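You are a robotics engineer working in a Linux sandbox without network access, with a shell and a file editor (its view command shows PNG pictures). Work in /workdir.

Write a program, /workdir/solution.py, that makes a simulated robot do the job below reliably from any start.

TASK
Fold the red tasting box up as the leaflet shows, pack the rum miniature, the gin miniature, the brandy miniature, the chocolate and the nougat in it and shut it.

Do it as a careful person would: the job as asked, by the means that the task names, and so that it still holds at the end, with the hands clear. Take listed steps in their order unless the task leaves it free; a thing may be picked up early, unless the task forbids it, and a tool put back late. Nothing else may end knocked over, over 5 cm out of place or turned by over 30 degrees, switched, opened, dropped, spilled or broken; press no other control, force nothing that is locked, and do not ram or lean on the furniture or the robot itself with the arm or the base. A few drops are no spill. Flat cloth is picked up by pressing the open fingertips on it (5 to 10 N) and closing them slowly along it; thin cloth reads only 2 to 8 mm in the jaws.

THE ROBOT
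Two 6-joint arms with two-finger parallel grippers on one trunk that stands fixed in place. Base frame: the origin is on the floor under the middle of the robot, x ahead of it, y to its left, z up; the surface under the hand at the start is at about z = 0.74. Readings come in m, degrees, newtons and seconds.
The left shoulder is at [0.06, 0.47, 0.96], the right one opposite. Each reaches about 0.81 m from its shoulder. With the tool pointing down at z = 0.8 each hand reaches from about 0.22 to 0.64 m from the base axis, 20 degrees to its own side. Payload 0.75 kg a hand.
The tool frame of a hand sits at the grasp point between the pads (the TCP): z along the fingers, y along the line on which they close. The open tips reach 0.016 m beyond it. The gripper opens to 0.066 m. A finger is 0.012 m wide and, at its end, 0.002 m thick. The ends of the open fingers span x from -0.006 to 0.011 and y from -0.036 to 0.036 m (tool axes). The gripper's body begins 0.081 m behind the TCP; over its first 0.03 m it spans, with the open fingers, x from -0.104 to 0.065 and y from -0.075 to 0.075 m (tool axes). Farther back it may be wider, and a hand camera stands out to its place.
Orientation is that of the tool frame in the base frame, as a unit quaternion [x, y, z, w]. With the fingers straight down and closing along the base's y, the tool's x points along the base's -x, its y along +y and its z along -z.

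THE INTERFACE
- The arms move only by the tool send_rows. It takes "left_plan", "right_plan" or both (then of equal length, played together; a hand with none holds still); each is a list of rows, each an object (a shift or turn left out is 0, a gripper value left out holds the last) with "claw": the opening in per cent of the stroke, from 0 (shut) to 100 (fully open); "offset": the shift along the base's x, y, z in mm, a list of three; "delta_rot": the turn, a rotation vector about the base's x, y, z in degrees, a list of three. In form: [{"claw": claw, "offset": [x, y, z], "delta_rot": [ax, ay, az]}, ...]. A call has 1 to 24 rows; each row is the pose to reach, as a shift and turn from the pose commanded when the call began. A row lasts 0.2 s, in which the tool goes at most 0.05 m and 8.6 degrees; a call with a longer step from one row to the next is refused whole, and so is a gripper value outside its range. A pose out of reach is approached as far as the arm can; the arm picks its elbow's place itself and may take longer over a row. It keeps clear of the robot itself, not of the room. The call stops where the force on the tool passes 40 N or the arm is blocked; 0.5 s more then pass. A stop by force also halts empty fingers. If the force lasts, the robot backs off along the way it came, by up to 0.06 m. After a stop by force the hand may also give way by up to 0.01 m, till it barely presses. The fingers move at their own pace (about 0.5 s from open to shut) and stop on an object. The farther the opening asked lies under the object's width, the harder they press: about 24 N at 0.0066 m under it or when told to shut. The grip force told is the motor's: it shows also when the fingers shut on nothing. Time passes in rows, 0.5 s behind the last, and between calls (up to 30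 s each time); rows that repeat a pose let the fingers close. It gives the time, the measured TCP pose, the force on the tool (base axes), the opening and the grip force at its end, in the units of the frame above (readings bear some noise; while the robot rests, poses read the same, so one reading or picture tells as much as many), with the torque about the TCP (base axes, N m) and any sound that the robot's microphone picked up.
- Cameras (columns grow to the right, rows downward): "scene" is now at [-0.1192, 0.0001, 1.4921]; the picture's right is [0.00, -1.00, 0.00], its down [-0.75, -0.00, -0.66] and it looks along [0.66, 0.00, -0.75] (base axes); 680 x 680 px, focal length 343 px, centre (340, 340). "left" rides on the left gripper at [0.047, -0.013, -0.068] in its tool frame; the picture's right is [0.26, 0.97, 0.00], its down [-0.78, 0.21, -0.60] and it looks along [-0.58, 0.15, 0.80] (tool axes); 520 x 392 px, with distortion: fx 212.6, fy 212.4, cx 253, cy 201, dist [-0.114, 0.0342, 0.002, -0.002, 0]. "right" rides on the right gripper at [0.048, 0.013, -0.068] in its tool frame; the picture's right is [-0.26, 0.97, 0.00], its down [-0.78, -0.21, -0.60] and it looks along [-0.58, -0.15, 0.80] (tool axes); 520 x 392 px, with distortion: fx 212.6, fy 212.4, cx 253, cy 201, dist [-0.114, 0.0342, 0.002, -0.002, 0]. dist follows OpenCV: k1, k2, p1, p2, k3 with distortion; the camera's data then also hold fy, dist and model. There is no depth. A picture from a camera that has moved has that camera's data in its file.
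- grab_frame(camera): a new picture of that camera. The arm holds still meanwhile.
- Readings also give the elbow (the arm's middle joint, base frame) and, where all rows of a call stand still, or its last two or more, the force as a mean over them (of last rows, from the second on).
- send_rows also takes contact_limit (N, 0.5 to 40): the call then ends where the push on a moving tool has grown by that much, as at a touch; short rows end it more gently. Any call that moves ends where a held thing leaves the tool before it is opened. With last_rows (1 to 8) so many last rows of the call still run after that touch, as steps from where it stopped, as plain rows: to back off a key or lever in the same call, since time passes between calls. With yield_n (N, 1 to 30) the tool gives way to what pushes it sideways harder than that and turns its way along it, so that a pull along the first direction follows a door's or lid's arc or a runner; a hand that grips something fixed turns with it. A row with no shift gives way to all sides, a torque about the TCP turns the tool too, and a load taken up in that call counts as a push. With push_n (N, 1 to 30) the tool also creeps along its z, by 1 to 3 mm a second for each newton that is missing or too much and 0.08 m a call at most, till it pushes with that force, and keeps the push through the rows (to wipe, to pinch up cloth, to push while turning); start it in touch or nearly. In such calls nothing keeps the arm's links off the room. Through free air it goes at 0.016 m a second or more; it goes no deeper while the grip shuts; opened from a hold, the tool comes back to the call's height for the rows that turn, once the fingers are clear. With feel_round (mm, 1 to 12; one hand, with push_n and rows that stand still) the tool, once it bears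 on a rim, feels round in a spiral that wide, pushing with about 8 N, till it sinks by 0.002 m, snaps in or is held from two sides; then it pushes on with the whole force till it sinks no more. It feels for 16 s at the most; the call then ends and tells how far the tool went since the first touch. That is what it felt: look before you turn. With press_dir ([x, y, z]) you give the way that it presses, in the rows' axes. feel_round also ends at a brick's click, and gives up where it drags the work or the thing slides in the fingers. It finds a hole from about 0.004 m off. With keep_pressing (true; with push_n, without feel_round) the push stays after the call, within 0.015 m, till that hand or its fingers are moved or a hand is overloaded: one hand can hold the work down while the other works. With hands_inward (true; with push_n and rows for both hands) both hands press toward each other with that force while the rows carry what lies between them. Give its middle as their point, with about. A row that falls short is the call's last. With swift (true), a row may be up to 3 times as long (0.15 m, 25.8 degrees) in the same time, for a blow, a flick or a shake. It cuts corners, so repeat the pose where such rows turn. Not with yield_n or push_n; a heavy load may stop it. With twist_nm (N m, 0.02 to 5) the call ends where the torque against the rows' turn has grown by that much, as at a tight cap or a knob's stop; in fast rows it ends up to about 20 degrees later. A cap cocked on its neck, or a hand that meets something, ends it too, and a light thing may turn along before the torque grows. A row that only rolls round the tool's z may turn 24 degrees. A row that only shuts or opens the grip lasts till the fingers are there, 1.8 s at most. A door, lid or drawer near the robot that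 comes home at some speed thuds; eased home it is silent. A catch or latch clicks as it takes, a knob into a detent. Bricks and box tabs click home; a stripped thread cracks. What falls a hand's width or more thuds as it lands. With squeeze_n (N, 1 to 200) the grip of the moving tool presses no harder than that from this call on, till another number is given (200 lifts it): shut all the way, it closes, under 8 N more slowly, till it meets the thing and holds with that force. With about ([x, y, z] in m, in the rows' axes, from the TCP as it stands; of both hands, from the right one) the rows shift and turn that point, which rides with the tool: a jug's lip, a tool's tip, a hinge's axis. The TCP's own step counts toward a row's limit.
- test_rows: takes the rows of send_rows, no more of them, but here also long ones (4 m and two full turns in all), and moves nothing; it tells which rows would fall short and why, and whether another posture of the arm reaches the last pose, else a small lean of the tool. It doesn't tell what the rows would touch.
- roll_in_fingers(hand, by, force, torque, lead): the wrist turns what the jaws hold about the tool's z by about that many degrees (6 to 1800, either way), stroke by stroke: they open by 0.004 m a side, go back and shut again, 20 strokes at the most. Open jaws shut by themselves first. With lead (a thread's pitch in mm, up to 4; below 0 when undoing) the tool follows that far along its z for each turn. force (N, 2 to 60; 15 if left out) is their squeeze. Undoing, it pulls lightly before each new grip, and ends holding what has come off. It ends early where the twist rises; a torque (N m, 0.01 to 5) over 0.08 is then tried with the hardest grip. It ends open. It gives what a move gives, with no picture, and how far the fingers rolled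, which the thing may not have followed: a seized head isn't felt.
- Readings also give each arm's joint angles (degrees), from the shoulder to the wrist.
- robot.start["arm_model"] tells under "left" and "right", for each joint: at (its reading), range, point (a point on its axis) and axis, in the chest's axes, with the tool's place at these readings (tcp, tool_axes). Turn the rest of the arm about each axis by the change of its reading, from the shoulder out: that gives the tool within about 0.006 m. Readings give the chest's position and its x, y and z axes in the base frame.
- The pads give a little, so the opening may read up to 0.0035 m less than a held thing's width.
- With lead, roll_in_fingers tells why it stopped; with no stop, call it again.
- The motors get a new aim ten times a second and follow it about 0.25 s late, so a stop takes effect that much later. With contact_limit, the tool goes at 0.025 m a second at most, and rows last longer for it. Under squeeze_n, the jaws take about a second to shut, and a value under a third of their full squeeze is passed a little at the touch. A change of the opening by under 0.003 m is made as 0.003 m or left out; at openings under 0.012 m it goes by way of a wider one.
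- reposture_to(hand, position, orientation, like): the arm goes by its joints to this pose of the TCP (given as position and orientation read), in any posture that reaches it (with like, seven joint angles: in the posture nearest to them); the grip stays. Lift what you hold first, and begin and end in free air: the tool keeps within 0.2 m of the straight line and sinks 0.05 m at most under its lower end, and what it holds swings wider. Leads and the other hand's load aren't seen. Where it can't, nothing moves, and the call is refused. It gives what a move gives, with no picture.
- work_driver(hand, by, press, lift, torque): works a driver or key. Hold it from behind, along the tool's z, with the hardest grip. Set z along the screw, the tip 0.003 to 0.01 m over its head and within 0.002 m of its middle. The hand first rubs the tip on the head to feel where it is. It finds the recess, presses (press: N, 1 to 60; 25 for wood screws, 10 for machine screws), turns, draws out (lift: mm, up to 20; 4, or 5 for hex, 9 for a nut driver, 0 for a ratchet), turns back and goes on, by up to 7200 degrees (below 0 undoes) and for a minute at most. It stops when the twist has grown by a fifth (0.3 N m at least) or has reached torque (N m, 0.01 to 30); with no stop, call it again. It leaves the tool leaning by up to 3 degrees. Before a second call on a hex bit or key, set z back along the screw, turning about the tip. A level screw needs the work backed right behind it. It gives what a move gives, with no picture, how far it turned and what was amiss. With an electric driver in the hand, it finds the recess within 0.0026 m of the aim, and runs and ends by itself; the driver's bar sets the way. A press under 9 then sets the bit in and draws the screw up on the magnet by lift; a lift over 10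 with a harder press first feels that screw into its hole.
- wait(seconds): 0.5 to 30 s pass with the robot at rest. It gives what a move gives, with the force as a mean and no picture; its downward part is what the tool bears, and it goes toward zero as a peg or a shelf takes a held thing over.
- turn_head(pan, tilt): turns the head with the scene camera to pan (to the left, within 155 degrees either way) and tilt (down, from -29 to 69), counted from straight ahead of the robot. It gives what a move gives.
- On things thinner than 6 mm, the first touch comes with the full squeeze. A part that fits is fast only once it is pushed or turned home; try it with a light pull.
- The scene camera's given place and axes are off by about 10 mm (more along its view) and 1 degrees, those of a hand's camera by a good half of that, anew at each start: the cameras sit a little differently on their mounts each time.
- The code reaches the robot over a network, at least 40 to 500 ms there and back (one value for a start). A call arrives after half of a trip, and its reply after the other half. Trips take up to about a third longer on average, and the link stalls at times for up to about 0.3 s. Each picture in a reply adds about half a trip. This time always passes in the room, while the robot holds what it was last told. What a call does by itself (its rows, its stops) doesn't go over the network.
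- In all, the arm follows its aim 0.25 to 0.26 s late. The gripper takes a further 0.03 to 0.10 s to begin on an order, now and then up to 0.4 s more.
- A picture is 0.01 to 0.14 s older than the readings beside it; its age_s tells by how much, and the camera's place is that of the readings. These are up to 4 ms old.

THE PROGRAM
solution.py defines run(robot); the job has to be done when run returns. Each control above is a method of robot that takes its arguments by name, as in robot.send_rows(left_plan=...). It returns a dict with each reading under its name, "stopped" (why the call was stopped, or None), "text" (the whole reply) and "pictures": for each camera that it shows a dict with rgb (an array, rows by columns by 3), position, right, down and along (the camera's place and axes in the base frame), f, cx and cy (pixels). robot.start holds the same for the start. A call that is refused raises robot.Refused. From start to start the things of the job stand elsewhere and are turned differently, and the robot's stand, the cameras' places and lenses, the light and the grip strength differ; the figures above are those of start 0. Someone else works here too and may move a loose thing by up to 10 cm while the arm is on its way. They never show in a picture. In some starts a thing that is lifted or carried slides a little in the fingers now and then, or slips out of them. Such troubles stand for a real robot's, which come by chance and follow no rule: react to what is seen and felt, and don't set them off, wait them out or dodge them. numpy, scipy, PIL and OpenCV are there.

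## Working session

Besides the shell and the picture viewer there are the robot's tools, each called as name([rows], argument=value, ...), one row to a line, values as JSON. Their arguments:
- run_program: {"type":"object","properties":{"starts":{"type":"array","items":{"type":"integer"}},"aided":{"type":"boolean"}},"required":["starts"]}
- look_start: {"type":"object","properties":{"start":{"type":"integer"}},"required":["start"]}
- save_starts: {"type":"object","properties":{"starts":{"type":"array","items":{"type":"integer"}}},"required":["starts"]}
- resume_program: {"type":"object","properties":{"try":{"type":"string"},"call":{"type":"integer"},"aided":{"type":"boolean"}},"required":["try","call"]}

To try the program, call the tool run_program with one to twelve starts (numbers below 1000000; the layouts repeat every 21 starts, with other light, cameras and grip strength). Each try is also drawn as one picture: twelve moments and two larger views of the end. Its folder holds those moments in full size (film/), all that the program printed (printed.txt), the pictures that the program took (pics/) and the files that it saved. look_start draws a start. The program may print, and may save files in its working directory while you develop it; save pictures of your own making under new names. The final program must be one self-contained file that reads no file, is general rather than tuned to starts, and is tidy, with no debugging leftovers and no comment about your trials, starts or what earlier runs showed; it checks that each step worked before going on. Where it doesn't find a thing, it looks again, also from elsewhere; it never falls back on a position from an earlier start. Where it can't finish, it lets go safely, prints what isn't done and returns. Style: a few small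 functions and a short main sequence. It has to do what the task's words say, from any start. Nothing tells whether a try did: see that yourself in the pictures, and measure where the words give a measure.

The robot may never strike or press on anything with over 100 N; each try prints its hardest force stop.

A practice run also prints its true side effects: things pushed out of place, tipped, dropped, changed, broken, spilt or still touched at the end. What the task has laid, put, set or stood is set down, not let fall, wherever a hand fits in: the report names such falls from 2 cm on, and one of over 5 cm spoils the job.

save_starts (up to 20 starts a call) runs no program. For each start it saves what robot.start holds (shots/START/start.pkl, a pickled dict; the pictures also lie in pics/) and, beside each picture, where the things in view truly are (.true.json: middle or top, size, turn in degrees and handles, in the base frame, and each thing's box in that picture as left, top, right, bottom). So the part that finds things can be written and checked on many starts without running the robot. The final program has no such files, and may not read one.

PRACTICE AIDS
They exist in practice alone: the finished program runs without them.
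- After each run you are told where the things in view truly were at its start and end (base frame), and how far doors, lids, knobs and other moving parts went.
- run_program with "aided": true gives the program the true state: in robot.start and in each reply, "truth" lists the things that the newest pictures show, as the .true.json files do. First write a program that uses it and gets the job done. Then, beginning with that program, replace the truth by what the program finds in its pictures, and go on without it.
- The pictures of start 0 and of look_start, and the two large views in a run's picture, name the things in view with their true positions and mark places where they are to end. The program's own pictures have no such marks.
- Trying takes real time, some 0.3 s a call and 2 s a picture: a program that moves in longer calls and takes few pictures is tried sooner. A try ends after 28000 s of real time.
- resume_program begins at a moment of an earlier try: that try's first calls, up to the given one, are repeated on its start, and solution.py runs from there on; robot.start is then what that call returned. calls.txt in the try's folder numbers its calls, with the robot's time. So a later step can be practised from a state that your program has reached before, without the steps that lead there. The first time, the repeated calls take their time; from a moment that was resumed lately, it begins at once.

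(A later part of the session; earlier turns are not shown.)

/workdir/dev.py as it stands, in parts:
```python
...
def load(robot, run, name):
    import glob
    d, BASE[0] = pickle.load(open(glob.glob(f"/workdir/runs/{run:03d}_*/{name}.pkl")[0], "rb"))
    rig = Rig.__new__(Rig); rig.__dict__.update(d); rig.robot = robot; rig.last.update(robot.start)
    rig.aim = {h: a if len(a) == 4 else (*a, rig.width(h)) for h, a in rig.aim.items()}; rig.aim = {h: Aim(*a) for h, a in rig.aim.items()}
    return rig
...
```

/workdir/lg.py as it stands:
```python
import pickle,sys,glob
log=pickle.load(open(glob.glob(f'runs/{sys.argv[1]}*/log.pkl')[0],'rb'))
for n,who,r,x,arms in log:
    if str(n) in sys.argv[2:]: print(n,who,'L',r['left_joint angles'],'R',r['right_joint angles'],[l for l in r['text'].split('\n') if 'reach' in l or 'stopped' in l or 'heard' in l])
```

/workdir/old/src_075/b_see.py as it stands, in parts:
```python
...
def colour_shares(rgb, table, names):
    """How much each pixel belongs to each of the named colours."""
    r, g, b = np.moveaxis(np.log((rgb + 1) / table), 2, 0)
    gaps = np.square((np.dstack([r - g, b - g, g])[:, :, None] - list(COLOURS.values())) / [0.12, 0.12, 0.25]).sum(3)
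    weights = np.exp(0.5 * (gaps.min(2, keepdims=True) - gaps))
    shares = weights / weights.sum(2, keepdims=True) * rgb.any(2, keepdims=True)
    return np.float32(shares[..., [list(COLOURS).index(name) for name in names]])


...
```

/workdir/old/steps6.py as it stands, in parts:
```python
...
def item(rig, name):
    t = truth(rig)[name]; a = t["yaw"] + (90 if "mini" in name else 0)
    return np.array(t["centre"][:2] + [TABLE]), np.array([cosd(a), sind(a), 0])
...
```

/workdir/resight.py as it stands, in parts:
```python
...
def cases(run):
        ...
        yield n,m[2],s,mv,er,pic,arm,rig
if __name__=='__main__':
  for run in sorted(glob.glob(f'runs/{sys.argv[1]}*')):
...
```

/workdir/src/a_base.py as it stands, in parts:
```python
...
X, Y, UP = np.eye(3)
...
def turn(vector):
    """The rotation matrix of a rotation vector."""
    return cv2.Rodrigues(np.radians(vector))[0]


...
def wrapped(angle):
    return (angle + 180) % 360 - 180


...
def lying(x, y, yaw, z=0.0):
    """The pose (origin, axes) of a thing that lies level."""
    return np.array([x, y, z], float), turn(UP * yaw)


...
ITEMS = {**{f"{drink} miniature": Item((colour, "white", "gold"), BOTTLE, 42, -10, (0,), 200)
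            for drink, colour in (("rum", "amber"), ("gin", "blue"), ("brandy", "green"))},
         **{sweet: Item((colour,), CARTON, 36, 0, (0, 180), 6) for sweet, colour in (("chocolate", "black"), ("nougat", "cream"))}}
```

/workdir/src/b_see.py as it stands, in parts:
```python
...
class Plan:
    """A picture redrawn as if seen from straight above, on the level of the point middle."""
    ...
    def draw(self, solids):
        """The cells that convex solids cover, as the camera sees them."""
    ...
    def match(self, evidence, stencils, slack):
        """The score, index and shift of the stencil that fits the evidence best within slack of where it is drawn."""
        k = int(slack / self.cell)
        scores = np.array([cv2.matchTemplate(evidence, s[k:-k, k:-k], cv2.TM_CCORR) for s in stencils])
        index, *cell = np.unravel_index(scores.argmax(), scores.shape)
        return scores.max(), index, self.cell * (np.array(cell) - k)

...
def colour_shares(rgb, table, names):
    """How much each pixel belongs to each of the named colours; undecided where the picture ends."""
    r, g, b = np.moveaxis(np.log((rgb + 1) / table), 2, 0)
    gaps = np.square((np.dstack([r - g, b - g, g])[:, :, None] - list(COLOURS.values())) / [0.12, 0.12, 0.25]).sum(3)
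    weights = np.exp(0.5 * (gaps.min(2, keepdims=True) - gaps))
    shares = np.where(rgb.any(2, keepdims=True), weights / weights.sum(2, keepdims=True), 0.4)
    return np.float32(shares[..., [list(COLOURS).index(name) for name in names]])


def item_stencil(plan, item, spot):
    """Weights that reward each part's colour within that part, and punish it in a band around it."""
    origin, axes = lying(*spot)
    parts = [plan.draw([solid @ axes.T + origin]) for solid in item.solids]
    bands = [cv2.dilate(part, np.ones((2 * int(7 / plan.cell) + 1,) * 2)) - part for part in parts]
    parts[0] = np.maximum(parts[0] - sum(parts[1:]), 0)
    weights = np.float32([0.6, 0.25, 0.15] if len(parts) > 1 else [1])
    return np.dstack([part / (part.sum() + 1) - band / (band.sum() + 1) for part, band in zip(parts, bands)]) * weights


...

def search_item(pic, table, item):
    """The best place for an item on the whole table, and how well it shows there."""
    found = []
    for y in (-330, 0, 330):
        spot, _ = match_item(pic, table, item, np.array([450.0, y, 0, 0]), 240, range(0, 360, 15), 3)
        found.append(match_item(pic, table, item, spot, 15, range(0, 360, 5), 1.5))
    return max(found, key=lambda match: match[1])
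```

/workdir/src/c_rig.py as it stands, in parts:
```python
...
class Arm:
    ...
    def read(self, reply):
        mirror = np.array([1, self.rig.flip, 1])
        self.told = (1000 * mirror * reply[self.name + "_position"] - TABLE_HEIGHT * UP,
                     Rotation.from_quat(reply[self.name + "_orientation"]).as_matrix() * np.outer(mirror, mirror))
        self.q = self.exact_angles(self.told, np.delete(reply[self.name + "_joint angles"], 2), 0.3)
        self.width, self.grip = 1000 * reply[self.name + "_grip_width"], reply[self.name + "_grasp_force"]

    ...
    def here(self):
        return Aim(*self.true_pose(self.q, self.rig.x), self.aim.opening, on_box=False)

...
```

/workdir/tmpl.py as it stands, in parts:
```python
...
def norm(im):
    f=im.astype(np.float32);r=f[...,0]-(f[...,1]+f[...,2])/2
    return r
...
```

View /workdir/v/a.png

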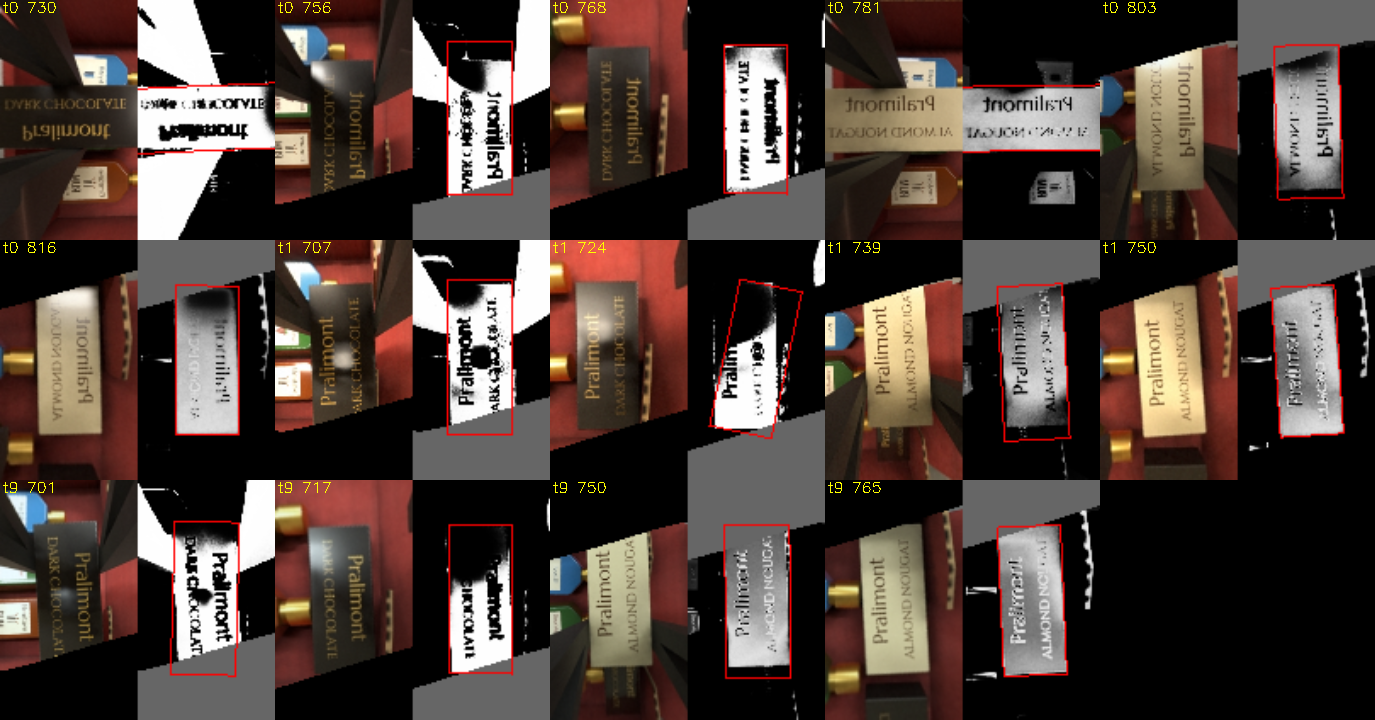

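```bash
cd /workdir && python3 - <<'E'
s=open('/workdir/src/b_see.py').read()
s=s.replace('''    """How much each pixel belongs to each of the named colours; undecided where the picture ends."""''','''    """How much each pixel belongs to each of the named colours."""''')
s=s.replace("shares = np.where(rgb.any(2, keepdims=True), weights / weights.sum(2, keepdims=True), 0.4)","shares = weights / weights.sum(2, keepdims=True) * rgb.any(2, keepdims=True)")
old=s[s.index("def item_stencil"):s.index("def search_item")]
new='''def edge_directions(image, faint):
    """The cosine and sine of twice each edge's direction, fading out for steps under faint."""
    down, right = (np.atleast_3d(cv2.Sobel(image, -1, *order)) / 4 for order in ((0, 1), (1, 0)))
    parts = np.dstack([(down * down - right * right).sum(2), 2 * (down * right).sum(2)])
    return parts / ((down * down + right * right).sum(2, keepdims=True) + faint ** 2)


def item_stencil(plan, item, spot):
    """Weights that reward each part's colour within that part, punish it in a band around it, and reward its outline."""
    origin, axes = lying(*spot)
    parts = [plan.draw([solid @ axes.T + origin]) for solid in item.solids]
    outline = edge_directions(cv2.GaussianBlur(np.dstack(parts), (0, 0), 0.7), 0.5)
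    bands = [cv2.dilate(part, np.ones((2 * int(7 / plan.cell) + 1,) * 2)) - part for part in parts]
    parts[0] = np.maximum(parts[0] - sum(parts[1:]), 0)
    weights = np.float32([0.6, 0.25, 0.15] if len(parts) > 1 else [1])
    areas = np.dstack([part / (part.sum() + 1) - band / (band.sum() + 1) for part, band in zip(parts, bands)]) * weights
    return np.dstack([areas, outline / (np.linalg.norm(outline, axis=2).sum() + 1)])


def match_item(pic, table, item, spot, slack, yaws, cell, jaws=None):
    """Where near spot = (x, y, yaw, z) an item lies, and how well it shows there.

    With jaws = (pose, opening) the picture is a close one: edges count too, and black only between the fingers."""
    plan = Plan(pic, np.array([*spot[:2], spot[3] + 15]), slack + 75, cell)
    colours = colour_shares(plan.rgb, table, item.colours)
    edges = edge_directions(np.log(plan.rgb + 15), FAINT) * cv2.erode(np.float32(plan.rgb.any(2)), np.ones((5, 5)))[..., None]
    if jaws and "black" in item.colours:
        (place, axes), opening = jaws
        colours[np.abs((plan.points - place) @ axes[:, 1]) > opening / 2] = 0
    stencils = [item_stencil(plan, item, spot + [0, 0, yaw, 0]) for yaw in yaws]
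    score, index, shift = plan.match(np.dstack([colours, edges * WE * bool(jaws)]), stencils, slack)
    return spot + [*shift, yaws[index], 0], score


FAINT, WE = 0.25, 2
'''
s=s.replace(old,new+"\n\n")
open('/workdir/src/b_see.py','w').write(s)
E
time python3 resight.py 080 "s[3]>25 or s[3]==3" 2>&1 | grep -E "choc|noug|Error|line" | cut -c1-150
```

```text
080_start0 730 choc z58 old moved [1. 0. 2.] err [  4.4 -10.1] | new err [ 4.4 -7.1] yaw 0 score 1.52
080_start0 756 choc z63 old moved [-7.  0. -1.] err [ -6.1 -11.2] | new err [-13.1 -11.2] yaw -1 score 1.24
080_start0 768 choc z3 old moved [ 9.  0. -1.] err [  2.7 -12.8] | new err [  4.7 -11.8] yaw -1 score 1.48
080_start0 781 noug z57 old moved [-1.  0.  0.] err [  1.7 -10.9] | new err [  2.7 -10.9] yaw -1 score 1.60
080_start0 803 noug z60 old moved [4. 2. 1.] err [10.1 -7.9] | new err [ 5.1 -8.9] yaw -1 score 1.54
080_start0 816 noug z3 old moved [-6.  0. -1.] err [ 3.1 -9.6] | new err [ 2.1 -9.6] yaw -2 score 1.97
080_start1 707 choc z60 old moved [-1.  0. -1.] err [-0.6 -4. ] | new err [-8.6 -3. ] yaw 0 score 1.28
080_start1 724 choc z3 old moved [  3.   6. -13.] err [2.5 2.5] | new err [ 1.5 -2.5] yaw -1 score 1.45
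080_start1 739 noug z59 old moved [6. 0. 1.] err [ 5.9 -3.7] | new err [-2.1 -2.7] yaw -2 score 1.19
080_start1 750 noug z3 old moved [-7. -1.  0.] err [-2.1 -3.7] | new err [-2.1 -3.7] yaw -0 score 1.91
080_start13 638 choc z58 old moved [-2.  0. -1.] err [  3.9 -13.4] | new err [  8.9 -11.4] yaw 1 score 1.15
080_start13 652 choc z3 old moved [1. 0. 0.] err [  4.9 -13.4] | new err [  6.9 -12.4] yaw -0 score 1.30
080_start13 665 noug z62 old moved [ 0.  1. -1.] err [  4.8 -12.3] | new err [  4.8 -12.3] yaw -1 score 1.57
080_start13 680 noug z3 old moved [-1. -1.  1.] err [  4.  -13.4] | new err [  4.  -12.4] yaw -0 score 1.98
080_start2 724 choc z60 old moved [0. 1. 2.] err [ 0.3 -8.7] | new err [ 0.3 -8.7] yaw 1 score 1.32
080_start2 735 choc z3 old moved [-1.  0.  0.] err [-0.9 -9.6] | new err [ 0.1 -8.6] yaw -1 score 1.47
080_start2 753 noug z57 old moved [ 0.  0. -1.] err [-0.6 -8.5] | new err [-1.6 -8.5] yaw -1 score 1.50
080_start2 768 noug z3 old moved [ 0.  0. -1.] err [-1.7 -8.6] | new err [-1.7 -8.6] yaw -1 score 2.35
080_start9 701 choc z62 old moved [ 0.  0. -3.] err [1.  7.2] | new err [-13.    8.2] yaw 0 score 1.17
080_start9 717 choc z3 old moved [ 0.  1. -2.] err [0.9 8.8] | new err [1.9 8.8] yaw 1 score 1.25
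080_start9 750 noug z60 old moved [ 4.  0. -1.] err [4.2 7.7] | new err [-2.8  7.7] yaw -0 score 1.24
080_start9 765 noug z3 old moved [-4.  0.  0.] err [0.5 7.3] | new err [-0.5  7.3] yaw 0 score 1.97
real	0m8.448s
user	0m8.418s
sys	0m0.209s
```

```bash
cd /workdir && cat > x2.py <<'E'
exec(open('resight.py').read().replace("if __name__=='__main__':","if 0:"))
ims=[]
FINGER=np.array([(10,0,17),(10,3,17),(-1.5,0,17),(-1.5,3,17),(-26,5,-52),(-26,40,-52),(25,5,-52),(25,40,-52)])
for run in sorted(glob.glob('runs/080*')):
    for n,name,s,mv,er,pic,arm,rig in cases(run):
        if name in('chocolate',) and (s[3]>25 or s[3]==3):
            s=s-np.r_[mv,0]*(s[3]>25)
            it=ITEMS[name]; plan=Plan(pic,np.array([*s[:2],s[3]+15]),70,1); ev=colour_shares(plan.rgb,arm.table,it.colours)[...,0]
            e=edge_directions(np.log(plan.rgb+15),FAINT)
            st=item_stencil(plan,it,s)[...,0]
            h=arm.here(); m=plan.draw([h.place+((FINGER+Y*arm.width/2)*[1,k,1])@h.axes.T for k in (1,-1)])
            a=np.uint8(np.clip(plan.rgb[...,::-1]*1.8,0,255)).copy(); b=np.uint8(np.dstack([np.clip(e[...,0],0,1),ev*.4,np.clip(-e[...,0],0,1)])*255).copy()
            cs,_=cv2.findContours(np.uint8(st>0),0,1); cv2.drawContours(a,cs,-1,(0,255,255),1)
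            cs,_=cv2.findContours(np.uint8(m>0),0,1); cv2.drawContours(a,cs,-1,(0,255,0),1)
            im=np.hstack([a[:,25:116],b[:,25:116]]); im=cv2.resize(im,None,fx=2,fy=2); cv2.putText(im,f'{run[-2:]} {n}',(2,12),0,0.5,(0,255,255)); ims.append(im)
while len(ims)%4: ims.append(0*ims[0])
cv2.imwrite('v/a.png',np.vstack([np.hstack(ims[k:k+4]) for k in range(0,len(ims),4)]))
E
python3 x2.py
```

```text
(no output)
```

View /workdir/v/a.png

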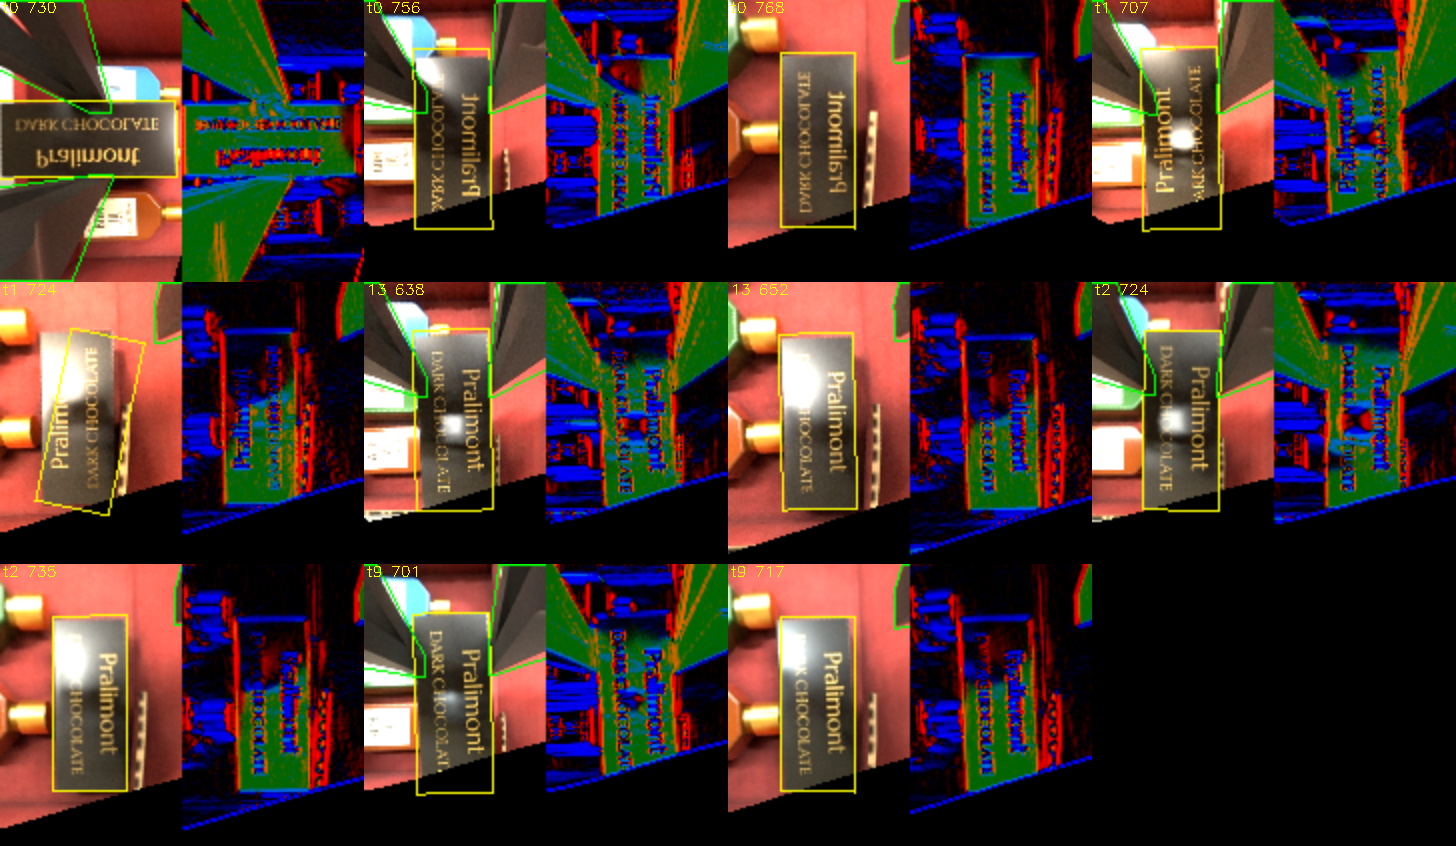

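```bash
cd /workdir && cat > slips.py <<'E'
import pickle,sys,glob,numpy as np
from scipy.spatial.transform import Rotation as Ro
np.set_printoptions(precision=1,suppress=True,linewidth=200)
for run in sorted(r for a in sys.argv[1:] for r in glob.glob(f'runs/{a}*')):
    try: L=pickle.load(open(run+'/log.pkl','rb'))
    except Exception: continue
    cur=None; out=[]; ncar=0
    for n,who,r,x,arms in L:
        if 'truth' not in r or 'left_position' not in r: continue
        held=None
        for h in('left','right'):
            if r[h+'_grasp_force']>3 and r[h+'_grip_width']>0.028:
                p=np.array(r[h+'_position'])*1000; R=Ro.from_quat(r[h+'_orientation']).as_matrix()
                for t in r['truth']:
                    if any(w in t['name'] for w in('mini','choc','noug')) and np.linalg.norm(np.array(t['centre'])*1000-p)<45:
                        held=(t['name'],(np.array(t['centre'])*1000-p)@R,t.get('tilt') or 0,R[:,2],p)
        if held:
            if cur and cur[0]==held[0]:
                if np.abs(held[1]-cur[1])[[0,2]].max()>(3 if np.linalg.norm(held[4]-cur[4])<100 else 7) or abs(held[2]-cur[2])>3: out.append(f'{n} {who[:16]} {held[0][:4]} d{held[1]-cur[1]} tilt {cur[2]}->{held[2]}')
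            else: ncar+=1
        elif cur and 'put' not in who: out.append(f'{n} {who[:16]} {cur[0][:4]} LOST')
        cur=held
    print(run[5:],ncar,'carries',*out,sep='\n   ' if out else ' ')
E
python3 slips.py 06 07 08 | grep -v " 0 carries"
```

```text
Traceback (most recent call last):
  File "/workdir/slips.py", line 8, in <module>
    for n,who,r,x,arms in L:
        ^^^^^^^^^^^^^^
ValueError: not enough values to unpack (expected 5, got 2)
```

```bash
cd /workdir && python3 slips.py 064 065 066 067 068 069 07 08 2>&1| grep -v " 0 carries" | cut -c1-120
```

```text
064_start8
   3
   carries
   54 work<carry<clear choc LOST
   81 work<carry<clear gin  LOST
   101 work<carry<clear bran LOST
067_start0
   4
   carries
   53 work<carry<clear noug LOST
   72 work<carry<clear choc LOST
   92 work<carry<clear gin  LOST
   106 work<carry<clear bran LOST
067_start10
   4
   carries
   48 go<travel<carry bran d[ 1.5  2.2 -1.5] tilt 1->6
   49 go<travel<carry bran d[ 1.  -0.1 -0.9] tilt 6->1
   54 work<carry<clear bran LOST
   71 work<carry<clear choc LOST
   86 work<carry<clear gin  LOST
   103 work<carry<clear rum  LOST
067_start3
   3
   carries
   52 work<carry<clear choc LOST
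   78 work<carry<clear rum  LOST
   95 work<carry<clear gin  LOST
068_start0
   4
   carries
   63 work<carry<clear choc LOST
   79 work<carry<clear noug LOST
   100 work<carry<clear gin  LOST
   122 work<carry<clear bran LOST
068_start10
   4
   carries
   44 go<travel<carry bran d[ 2.8  1.7 -1.7] tilt 1->7
   45 go<travel<carry bran d[ 0.4  0.2 -0.1] tilt 7->1
   51 work<carry<clear bran LOST
   73 work<carry<clear choc LOST
   88 work<carry<clear gin  LOST
   106 work<carry<clear rum  LOST
068_start3
   3
   carries
   51 work<carry<clear choc LOST
   73 work<carry<clear rum  LOST
   94 work<carry<clear gin  LOST
068_start8
   3
   carries
   53 work<carry<clear choc LOST
   70 work<carry<clear gin  LOST
   85 go<travel<carry bran d[-0.3 -1.   4.4] tilt 1->3
   93 work<carry<clear bran LOST
073_start3
   5
   carries
   587 work<carry<pack rum  LOST
   605 work<carry<pack gin  LOST
   615 go<travel<carry bran d[7.3 2.7 1.1] tilt 0->0
   624 work<carry<pack bran LOST
   647 work<carry<pack choc LOST
   667 work<carry<pack noug LOST
074_start3 5 carries
075_start0 4 carries
075_start11
   3
   carries
   82 go<travel<carry bran d[-0.9  2.7  1.4] tilt 0->34
   83 go<travel<carry bran d[-1.4  1.   0.3] tilt 34->2
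075_start13 4 carries
075_start4
   8
   carries
   65 go<travel<carry rum  d[5.8 1.1 1.8] tilt 1->7
   66 go<travel<carry rum  d[-1.3  0.3  0.4] tilt 7->1
075_start6
   13
   carries
   50 work<put<carry choc d[ 0.1  0.2 -3.9] tilt 0->0
   729 go<travel<carry gin  LOST
   785 go<settle<put bran d[-2.6  0.3  3.9] tilt 0->0
   857 go<travel<carry noug d[ 7.4  2.4 -1.8] tilt 1->1
075_start9
   6
   carries
   65 go<take<carry rum  LOST
   80 go<take<carry rum  d[ 3.1 -0.1 -0.3] tilt 0->1
080_start0
   11
   carries
   635 go<travel<carry rum  d[ 2.1 -1.4 -0. ] tilt 0->5
   636 go<travel<carry rum  d[-1.4  0.5 -0.5] tilt 5->1
   752 go<travel<carry choc d[-4.3 -0.1  2.3] tilt 0->0
080_start1
   9
   carries
   624 go<take<carry gin  LOST
080_start13
   9
   carries
   542 go<travel<carry rum  d[ 8.3 -0.3  0.8] tilt 0->1
   570 go<travel<carry gin  d[ 8.7 -3.   1.1] tilt 0->0
   596 go<travel<carry bran d[ 9.3 -0.   1.5] tilt 0->1
080_start2
   10
   carries
   73 work<put<carry choc d[ 1.1 -0.7 -4.5] tilt 1->0
080_start5 4 carries
080_start9
   11
   carries
   105 go<take<carry choc LOST
   727 go<travel<carry noug LOST
```

```bash
cd /workdir && ./tr 075_start6 724 736 | cut -c1-190; echo; grep -E "^(62[0-9]|63[0-2]) " runs/080_start1/trace.txt | cut -c1-170; echo; grep -E "^(72[3-9]|73[0-9]) " runs/080_start9/trace.txt | cut -c1-190; echo;  grep -E "^(10[0-9]|11[0-2]) " runs/080_start9/trace.txt | cut -c1-170; python3 lg.py 080_start9 727 | cut -c1-400
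```

```text
724 settle<take L[13 398 4] e[-1 -1 -2] F[-1 0 -3] w63.4 g0 | ba41 fl82 ns89 nbe88 nw80 fs89 fbe89 fw82 | 391 20 -1 
725 settle<take L[15 397 8] e[2 -2 2] F[2 -1 -3] w63.4 g0 | ba41 fl82 ns89 nbe88 nw80 fs89 fbe89 fw82 | 391 20 -1 
726 settle<take L[16 397 8] e[3 -2 2] F[1 0 1] w63.4 g0 | ba41 fl82 ns89 nbe88 nw80 fs89 fbe89 fw82 | 391 20 -1 
727 take<carry L[15 398 7] e[1 -1 1] F[0 -1 5] w41.4 g21 | ba41 fl82 ns89 nbe88 nw80 fs89 fbe89 fw82 | 391 20 -1 
728 take<carry L[13 399 24] e[-1 0 -2] F[-1 0 -4] w41.4 g21 | ba41 fl82 ns89 nbe88 nw80 fs89 fbe89 fw82 | 391 20 -1 
729 travel<carry L[14 399 107] e[68 419 41] F[0 0 -3] w0.0 g16 | ri92 ba41 fl82 nbe88 nw80 fs89 fbe89 fw82 | 391 20 -1 !! stopped in row 5 (right hand): the held thing left the tool; the com
730 travel<carry R[-67 -438 249] e[0 0 5] F[1 0 -1] w65.7 g0 L[-38 49 182] e[15 69 116] F[-4 6 0] w0.0 g17 | ri92 ba41 fl82 ns89 nbe88 nw80 fbe89 fw82 | 391 20 -1 
731 travel<carry R[-66 -438 249] e[0 0 5] F[2 1 0] w65.7 g0 L[-47 -22 72] e[7 -2 6] F[0 0 2] w0.0 g17 | fr89 ri92 in87 ba41 ns89 nfe90 nbe88 fs89 ffe90 | 391 20 -1 
731 FAILED check_held<put<carry the gin miniature isn't in the fingers
732 let_go<set_down L[-48 -21 73] e[-1 1 -2] F[0 -1 -2] w65.5 g0 | fr89 ri92 in87 ba41 ns89 nfe90 nbe88 fs89 ffe90 | 391 20 -1 
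733 let_go<set_down L[-48 -20 132] e[-1 2 -3] F[1 -2 -2] w65.5 g0 | fr89 ri92 in87 ba41 ns89 nfe90 nbe88 nw80 ffe90 | 391 20 -1 
734 travel<step_aside L[-67 401 247] e[-3 -1 3] F[4 -2 1] w65.5 g0 | ri92 ba41 fl82 nfe90 nbe88 nw80 fbe89 fw82 | 391 20 -1 
735 SURVEY gin [399. 427.5 80.] err
736 travel<take L[6 400 58] e[-1 1 -3] F[1 -1 2] w65.5 g0 | ba41 fl82 ns89 nbe88 nw80 fs89 fbe89 fw82 | 391 20 -1 

620 SIGHT gin miniature [ 565. -423.   88.    0.] moved [-2.  0. -2.] err [-4. -1.  0.] score 0.72 tilt 0
621 go<settle<take  R[176 -455 31] e[0 -1 1] F[0 0 2] w63.2 g0 | ri80 in99 ba41 fl81 nbe88 nw80 fbe88 fw88 | 392 19 -1 
622 go<settle<take  R[176 -455 6] e[0 -1 0] F[1 0 1] w63.2 g0 | ri80 in99 ba41 fl81 nbe88 nw80 fbe88 fw88 | 392 19 -1 
623 work<take<carry  R[175 -455 5] e[-1 -1 -1] F[-2 0 2] w41.3 g33 | ri80 in99 ba41 fl81 nbe88 nw80 fbe88 fw88 | 392 19 -1 
624 go<take<carry  R[175 -454 26] e[0 -1 0] F[0 0 -3] w42.1 g0 | ri80 in99 ba41 fl81 nbe88 nw80 fbe88 fw88 | 392 19 -1 
625 go<travel<carry  R[177 -455 31] e[231 -435 -35] F[1 0 0] w0.0 g25 | ri80 in99 ba41 fl81 nbe88 nw80 fbe88 fw88 | 392 19 -1  !! stopped in row 1 (right hand): the held 
626 go<travel<carry  L[-68 396 250] e[0 -2 6] F[0 0 -1] w66.0 g0 R[10 -127 82] e[63 -107 16] F[-3 -4 0] w0.0 g26 | ri80 in99 ba41 fl81 ns89 nbe88 fs89 fbe88 | 392 19 -1 
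627 go<travel<carry  L[-67 396 250] e[1 -2 6] F[0 0 -2] w66.0 g0 R[-49 -22 76] e[5 -2 10] F[-2 -5 1] w0.0 g25 | ri80 in99 ba41 ns89 nbe88 nw80 fs89 fbe88 | 392 19 -1 
627 FAILED check_held<put<carry the gin miniature isn't in the fingers
628 work<let_go<set_down  R[-48 -20 79] e[1 2 1] F[-1 0 -2] w66.0 g0 | ri80 in99 ba41 ns89 nbe88 nw80 fs89 fbe88 | 392 19 -1 
629 work<let_go<set_down  R[-48 -20 139] e[1 2 0] F[0 1 -3] w66.0 g0 | ri80 in99 ba41 ns89 nbe88 nw80 fs89 fbe88 | 392 19 -1 
630 go<travel<step_aside  R[-62 -438 249] e[1 5 5] F[3 1 0] w66.0 g0 | ri80 in99 ba41 fl81 nbe88 nw80 fbe88 fw88 | 392 19 -1 
631 SURVEY gin  [ 565.5 -424.5   90. ] err [-1.5 -1.5]
632 go<travel<take  R[178 -452 61] e[1 3 0] F[0 0 1] w66.0 g0 | ri80 in99 ba41 fl81 nbe88 nw80 fbe88 fw88 | 392 19 -1 

723 go<settle<take  L[-49 397 5] e[-2 0 -1] F[1 0 2] w59.6 g0 | fr89 ri88 ba40 fl81 ns89 nbe87 nw80 fs89 fw82 | 382 1 2 
724 go<settle<take  L[-47 397 5] e[0 0 -1] F[-3 1 2] w59.6 g0 | fr89 ri88 ba40 fl81 ns89 nbe87 nw80 fs89 fw82 | 382 1 2 
725 work<take<carry  L[-45 397 5] e[2 0 -1] F[0 0 2] w35.9 g0 | fr89 ri88 ba40 fl81 ns89 nbe87 nw80 fs89 fw82 | 382 1 2 
726 go<take<carry  L[-43 397 28] e[3 0 2] F[-1 0 -4] w35.1 g7 | fr89 ri88 ba40 fl81 ns89 nbe87 nw80 fs89 fw82 | 382 1 2 
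727 go<travel<carry  L[-44 396 160] e[-24 347 94] F[1 0 -3] w22.7 g0 | fr89 ri88 in91 ba40 fl81 ns89 nbe87 nw80 fw82 | 382 1 2  !! stopped in row 7 (left hand): the held thing left the tool;
728 go<travel<carry  L[-23 41 147] e[1 -4 81] F[0 -1 2] w0.0 g12 R[-68 -425 250] e[-1 1 6] F[0 0 -1] w64.3 g0 | fr89 ri88 in91 ba40 fl81 ns89 nbe87 nw80 fw82 | 382 1 2 
729 go<travel<carry  L[-23 41 71] e[1 -4 5] F[0 0 2] w0.0 g12 R[-68 -425 251] e[-1 1 7] F[0 0 -2] w64.3 g0 | fr89 ri88 in91 ba40 ns89 nbe87 nw80 fs89 fw82 | 382 1 2 
729 FAILED check_held<put<carry the nougat isn't in the fingers
730 work<let_go<set_down  L[-22 41 73] e[0 0 -1] F[-1 3 0] w65.9 g0 | fr89 ri88 in91 ba40 ns89 nbe87 nw80 fs89 fw82 | 382 1 2 
731 work<let_go<set_down  L[-24 42 132] e[-1 1 -2] F[0 0 -3] w65.9 g0 | fr89 ri88 in91 ba40 fl81 ns89 nbe87 nw80 fw82 | 382 1 2 
732 go<travel<step_aside  L[-43 418 246] e[3 3 2] F[4 -1 2] w65.9 g0 | fr89 ri88 in91 ba40 fl81 nbe87 nw80 fw82 | 382 1 2 
733 SURVEY noug [349.5 372.  110. ] err [-2.5  9. ]
734 go<travel<take  L[-18 344 56] e[-2 1 -5] F[1 -1 1] w58.2 g0 | ba40 fl81 ns89 nbe87 nw80 fs89 fbe85 fw82 | 382 1 2 
735 SIGHT nougat [348.5 371.  107.    0. ] moved [-1. -1. -3.] err [-3.5  8.   0. ] score 0.53 tilt 0
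736 go<settle<take  L[-17 343 28] e[1 1 -2] F[0 -2 2] w58.2 g0 | ba40 fl81 ns89 nbe87 nw80 fs89 fbe85 fw82 | 382 1 2 
737 go<settle<take  L[-16 342 32] e[2 0 2] F[3 -2 -2] w58.2 g0 | ba40 fl81 ns89 nbe87 nw80 fs89 fbe85 fw82 | 382 1 2 
738 go<settle<take  L[-17 341 31] e[0 -1 1] F[2 -1 -1] w58.2 g0 | ba40 fl81 ns89 nbe87 nw80 fs89 fbe85 fw82 | 382 1 2 
739 go<settle<take  L[-19 342 5] e[-1 0 -1] F[2 0 3] w58.2 g0 | ba40 fl81 ns89 nbe87 nw80 fs89 fbe85 fw82 | 382 1 2 

100 SIGHT chocolate [246.  252.5  35.    0. ] moved [3. 5. 0.] err [ 0.  10.5  3. ] score 0.56 tilt 0
101 go<settle<take  L[44 436 36] e[0 -1 0] F[0 -1 3] w56.9 g0 |  | 330 -185 17 
102 go<settle<take  L[45 437 10] e[2 0 -1] F[0 -1 1] w56.9 g0 |  | 330 -185 17 
103 go<settle<take  L[43 437 10] e[0 0 -1] F[1 -1 -1] w56.9 g0 |  | 330 -185 17 
104 work<take<carry  L[42 438 10] e[-1 1 -2] F[1 -2 1] w37.8 g7 |  | 330 -185 17 
105 go<take<carry  L[44 434 33] e[1 -2 2] F[0 1 -2] w31.1 g0 |  | 330 -185 17  !! stopped in row 2 (left hand): the held thing left the tool; the commanded pose is now th
106 go<take<carry  L[46 432 36] e[2 -4 5] F[-1 0 -2] w16.0 g0 R[-84 -229 248] e[-2 0 4] F[0 -1 -2] w65.9 g0 |  | 330 -185 17 
106 FAILED check_held<take<carry the chocolate isn't in the fingers
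107 work<let_go<set_down  L[45 431 43] e[0 0 -1] F[0 1 -4] w65.9 g0 |  | 330 -185 17 
108 work<let_go<set_down  L[45 432 104] e[-1 0 1] F[0 1 -3] w65.9 g0 |  | 330 -185 17 
109 go<travel<step_aside  L[143 544 238] e[-27 -30 -6] F[3 -2 0] w65.9 g0 |  | 330 -185 17 
110 go<travel<step_aside  L[169 573 246] e[0 0 2] F[0 0 -2] w65.9 g0 |  | 330 -185 17 
111 SURVEY choc [241.5 250.5  35. ] err [-1.5  5.5]
112 go<travel<take  L[56 453 109] e[18 16 43] F[-3 3 0] w56.9 g0 |  | 330 -185 17 
727 go<travel<carry L [17.0, -7.5, 0.0, 127.3, -1.4, 59.5, -71.2] R [14.1, -14.9, 0.0, 117.7, -10.3, 79.2, 13.1] ['stopped in row 7 (left hand): the held thing left the tool; the commanded pose is now the measured one']
```

```bash
cd /workdir && cat > x3.py <<'E'
exec(open('resight.py').read().replace("if __name__=='__main__':","if 0:"))
import collections
S=collections.defaultdict(list)
for run in sorted(glob.glob('runs/080*')+glob.glob('runs/075*')):
    for n,name,s,mv,er,pic,arm,rig in cases(run):
        if s[3] not in(0,3,23): continue
        jaws=arm.here()[:2],arm.width; out=[]
        for z in (s[3],26-s[3]) if s[3] else (0,):
            spot=np.r_[s[:3]-mv,z]
            for slack,yaws,cell in((32,np.arange(-32,33,4),2),(5,np.arange(-4,5),1)):
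                spot,score=match_item(pic,arm.table,ITEMS[name],spot,slack,yaws,cell,jaws)
            out.append((score,spot))
        # absent item: wrong name
        other=[k for k in ITEMS if k!=name and ITEMS[k].solids is ITEMS[name].solids][0]
        spot=np.r_[s[:3]-mv,s[3]]
        for slack,yaws,cell in((32,np.arange(-32,33,4),2),(5,np.arange(-4,5),1)):
            spot,sc=match_item(pic,arm.table,ITEMS[other],spot,slack,yaws,cell,jaws)
        d=out[0][1][:3]-s[:3]; d[2]=wrapped(d[2])
        S[name[:4],s[3]].append((out[0][0],out[-1][0],sc,np.abs(d[:2]).max(),abs(d[2])))
        if np.abs(d[:2]).max()>2.5 or abs(d[2])>3: print(run[5:],n,name,s[3],'change',d,'old err',er)
for k,v in sorted(S.items()):
    v=np.array(v); print(k,len(v),'score %.2f..%.2f'%(v[:,0].min(),v[:,0].max()),'margin %.2f'%(v[:,0]-v[:,1]).min(),'wrong item max %.2f'%v[:,2].max())
E
time python3 x3.py
```

```text
075_start13 54 chocolate 0.0 change [-3. -1.  3.] old err [ 14.  -9. 354.]
075_start6 54 chocolate 0.0 change [-2.  9.  1.] old err [  2.8 -14.4 178.4]
075_start9 130 chocolate 0.0 change [ 1. -3. -1.] old err [0.  9.5 3. ]
080_start1 38 chocolate 0.0 change [ 0.  6. -5.] old err [-15.5  -7.    5. ]
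080_start1 724 chocolate 3.0 change [-1. -5. 12.] old err [  2.5   2.5 167.2]
080_start13 55 chocolate 0.0 change [-4. -1.  6.] old err [ 13. -10. 354.]
080_start13 74 gin miniature 0.0 change [-4. -1.  0.] old err [-16.5 -14.5 720. ]
080_start5 102 chocolate 0.0 change [-1. -3.  1.] old err [ 1.9  0.7 -0.9]
080_start9 100 chocolate 0.0 change [ 1. -3. -1.] old err [ 0.  10.5  3. ]
('bran', np.float64(0.0)) 24 score 1.73..2.17 margin 0.00 wrong item max 1.63
('bran', np.float64(3.0)) 7 score 1.69..2.00 margin 0.67 wrong item max 1.49
('choc', np.float64(0.0)) 34 score 1.16..2.29 margin 0.00 wrong item max 1.50
('choc', np.float64(3.0)) 7 score 1.25..1.61 margin 0.23 wrong item max 1.05
('choc', np.float64(23.0)) 4 score 1.66..1.90 margin 0.44 wrong item max 1.23
('gin ', np.float64(0.0)) 29 score 0.77..2.15 margin 0.00 wrong item max 1.61
('gin ', np.float64(3.0)) 7 score 1.84..2.27 margin 0.78 wrong item max 1.72
('noug', np.float64(0.0)) 28 score 1.52..2.13 margin 0.00 wrong item max 1.45
('noug', np.float64(3.0)) 7 score 1.91..2.35 margin 0.79 wrong item max 1.65
('noug', np.float64(23.0)) 4 score 1.98..2.37 margin 0.67 wrong item max 1.67
('rum ', np.float64(0.0)) 26 score 1.59..2.16 margin 0.00 wrong item max 1.63
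('rum ', np.float64(3.0)) 7 score 1.62..2.03 margin 0.69 wrong item max 1.54
real	1m1.402s
user	1m0.414s
sys	0m1.029s
```

```bash
cd /workdir && grep -E "^7[0-9] " runs/080_start13/trace.txt | cut -c1-170; cat > x3.py <<'E'
exec(open('resight.py').read().replace("if __name__=='__main__':","if 0:"))
import collections
S=collections.defaultdict(list); ims=[]
for run in sorted(glob.glob('runs/080*')):
    for n,name,s,mv,er,pic,arm,rig in cases(run):
        if s[3] not in(0,3,23): continue
        jaws=arm.here()[:2],arm.width
        for k,(dx,dy) in enumerate(((0,0),(0,75),(0,-75))):
            spot=np.r_[s[:3]-mv,s[3]]; spot[:2]+=turn(UP*s[2])[:2,:2]@[dx,dy]
            if s[3] and k: continue
            for slack,yaws,cell in((32,np.arange(-32,33,4),2),(5,np.arange(-4,5),1)):
                spot,score=match_item(pic,arm.table,ITEMS[name],spot,slack,yaws,cell,jaws)
            S[name[:4],k>0].append(score)
            if k==0 and score<1.3: print(run,n,name,score); ims.append(np.uint8(pic.rgb[::-1,::-1,::-1]))
for k,v in sorted(S.items()): print(k,np.round(np.sort(v)[::-1 if k[1] else 1][:8],2).tolist())
cv2.imwrite('v/a.png',np.hstack(ims[:3]))
E
time python3 x3.py
```

```text
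70 work<put<carry  L[-16 515 63] e[3 0 3] F[2 0 -2] w60.3 g0 |  | 316 -79 -2 
71 SIGHT chocolate [324.  427.1  95.7   0. ] moved [1. 1. 5.] err [11.  -8.9  0.7] score 0.65 tilt 0
72 go<travel<step_aside  L[-17 509 247] e[1 0 3] F[0 2 -2] w64.4 g0 |  | 316 -79 -2 
73 go<travel<take  R[252 -223 62] e[0 0 1] F[2 0 3] w65.8 g0 |  | 316 -79 -2 
74 SIGHT gin miniature [ 587.5 -317.5  551.     0. ] moved [37.  8.  1.] err [-16.5 -14.5 720. ] score 0.39 tilt 0
75 go<travel<take  R[289 -212 61] e[1 1 0] F[1 1 1] w65.8 g0 |  | 316 -79 -2 
76 SIGHT gin miniature [ 614.5 -313.5  552.     0. ] moved [27.  4.  1.] err [ -1.5 -12.5 721. ] score 0.76 tilt 0
77 go<travel<take  R[314 -207 58] e[-1 0 -3] F[9 4 -2] w65.8 g0 |  | 316 -79 -2 
78 SIGHT gin miniature [ 613.5 -313.5  551.     0. ] moved [-1.  0. -1.] err [ -2.5 -12.5 720. ] score 0.76 tilt 0
79 go<settle<take  R[315 -207 32] e[0 0 2] F[1 0 2] w65.8 g0 |  | 316 -79 -2 
runs/080_start1 38 chocolate 1.1610609
runs/080_start13 74 gin miniature 0.7663151
runs/080_start9 717 chocolate 1.2531238
('bran', False) [1.690000057220459, 1.7300000190734863, 1.75, 1.7599999904632568, 1.7999999523162842, 1.8600000143051147, 1.8899999856948853, 1.9199999570846558]
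('bran', True) [1.2300000190734863, 0.9200000166893005, 0.4099999964237213, 0.30000001192092896, 0.30000001192092896, 0.2800000011920929, 0.27000001072883606, 0.25999999046325684]
('choc', False) [1.159999966621399, 1.25, 1.2999999523162842, 1.440000057220459, 1.4500000476837158, 1.4700000286102295, 1.4800000190734863, 1.5099999904632568]
('choc', True) [1.0299999713897705, 1.0299999713897705, 1.0, 1.0, 0.8500000238418579, 0.5699999928474426, 0.5600000023841858, 0.5]
('gin ', False) [0.7699999809265137, 1.8300000429153442, 1.850000023841858, 1.8799999952316284, 1.909999966621399, 1.909999966621399, 1.9199999570846558, 1.9299999475479126]
('gin ', True) [1.190000057220459, 1.1699999570846558, 1.1399999856948853, 1.1299999952316284, 1.1100000143051147, 1.090000033378601, 1.0499999523162842, 0.3199999928474426]
('noug', False) [1.5199999809265137, 1.659999966621399, 1.7100000381469727, 1.7400000095367432, 1.7699999809265137, 1.7899999618530273, 1.8200000524520874, 1.909999966621399]
('noug', True) [1.0399999618530273, 1.0299999713897705, 0.6000000238418579, 0.5899999737739563, 0.4699999988079071, 0.41999998688697815, 0.4099999964237213, 0.4099999964237213]
('rum ', False) [1.6200000047683716, 1.690000057220459, 1.7200000286102295, 1.7999999523162842, 1.850000023841858, 1.850000023841858, 1.8600000143051147, 1.9600000381469727]
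('rum ', True) [1.2200000286102295, 1.0700000524520874, 1.0299999713897705, 0.9399999976158142, 0.8700000047683716, 0.41999998688697815, 0.3499999940395355, 0.3199999928474426]
real	0m41.452s
user	0m40.934s
sys	0m0.696s
```

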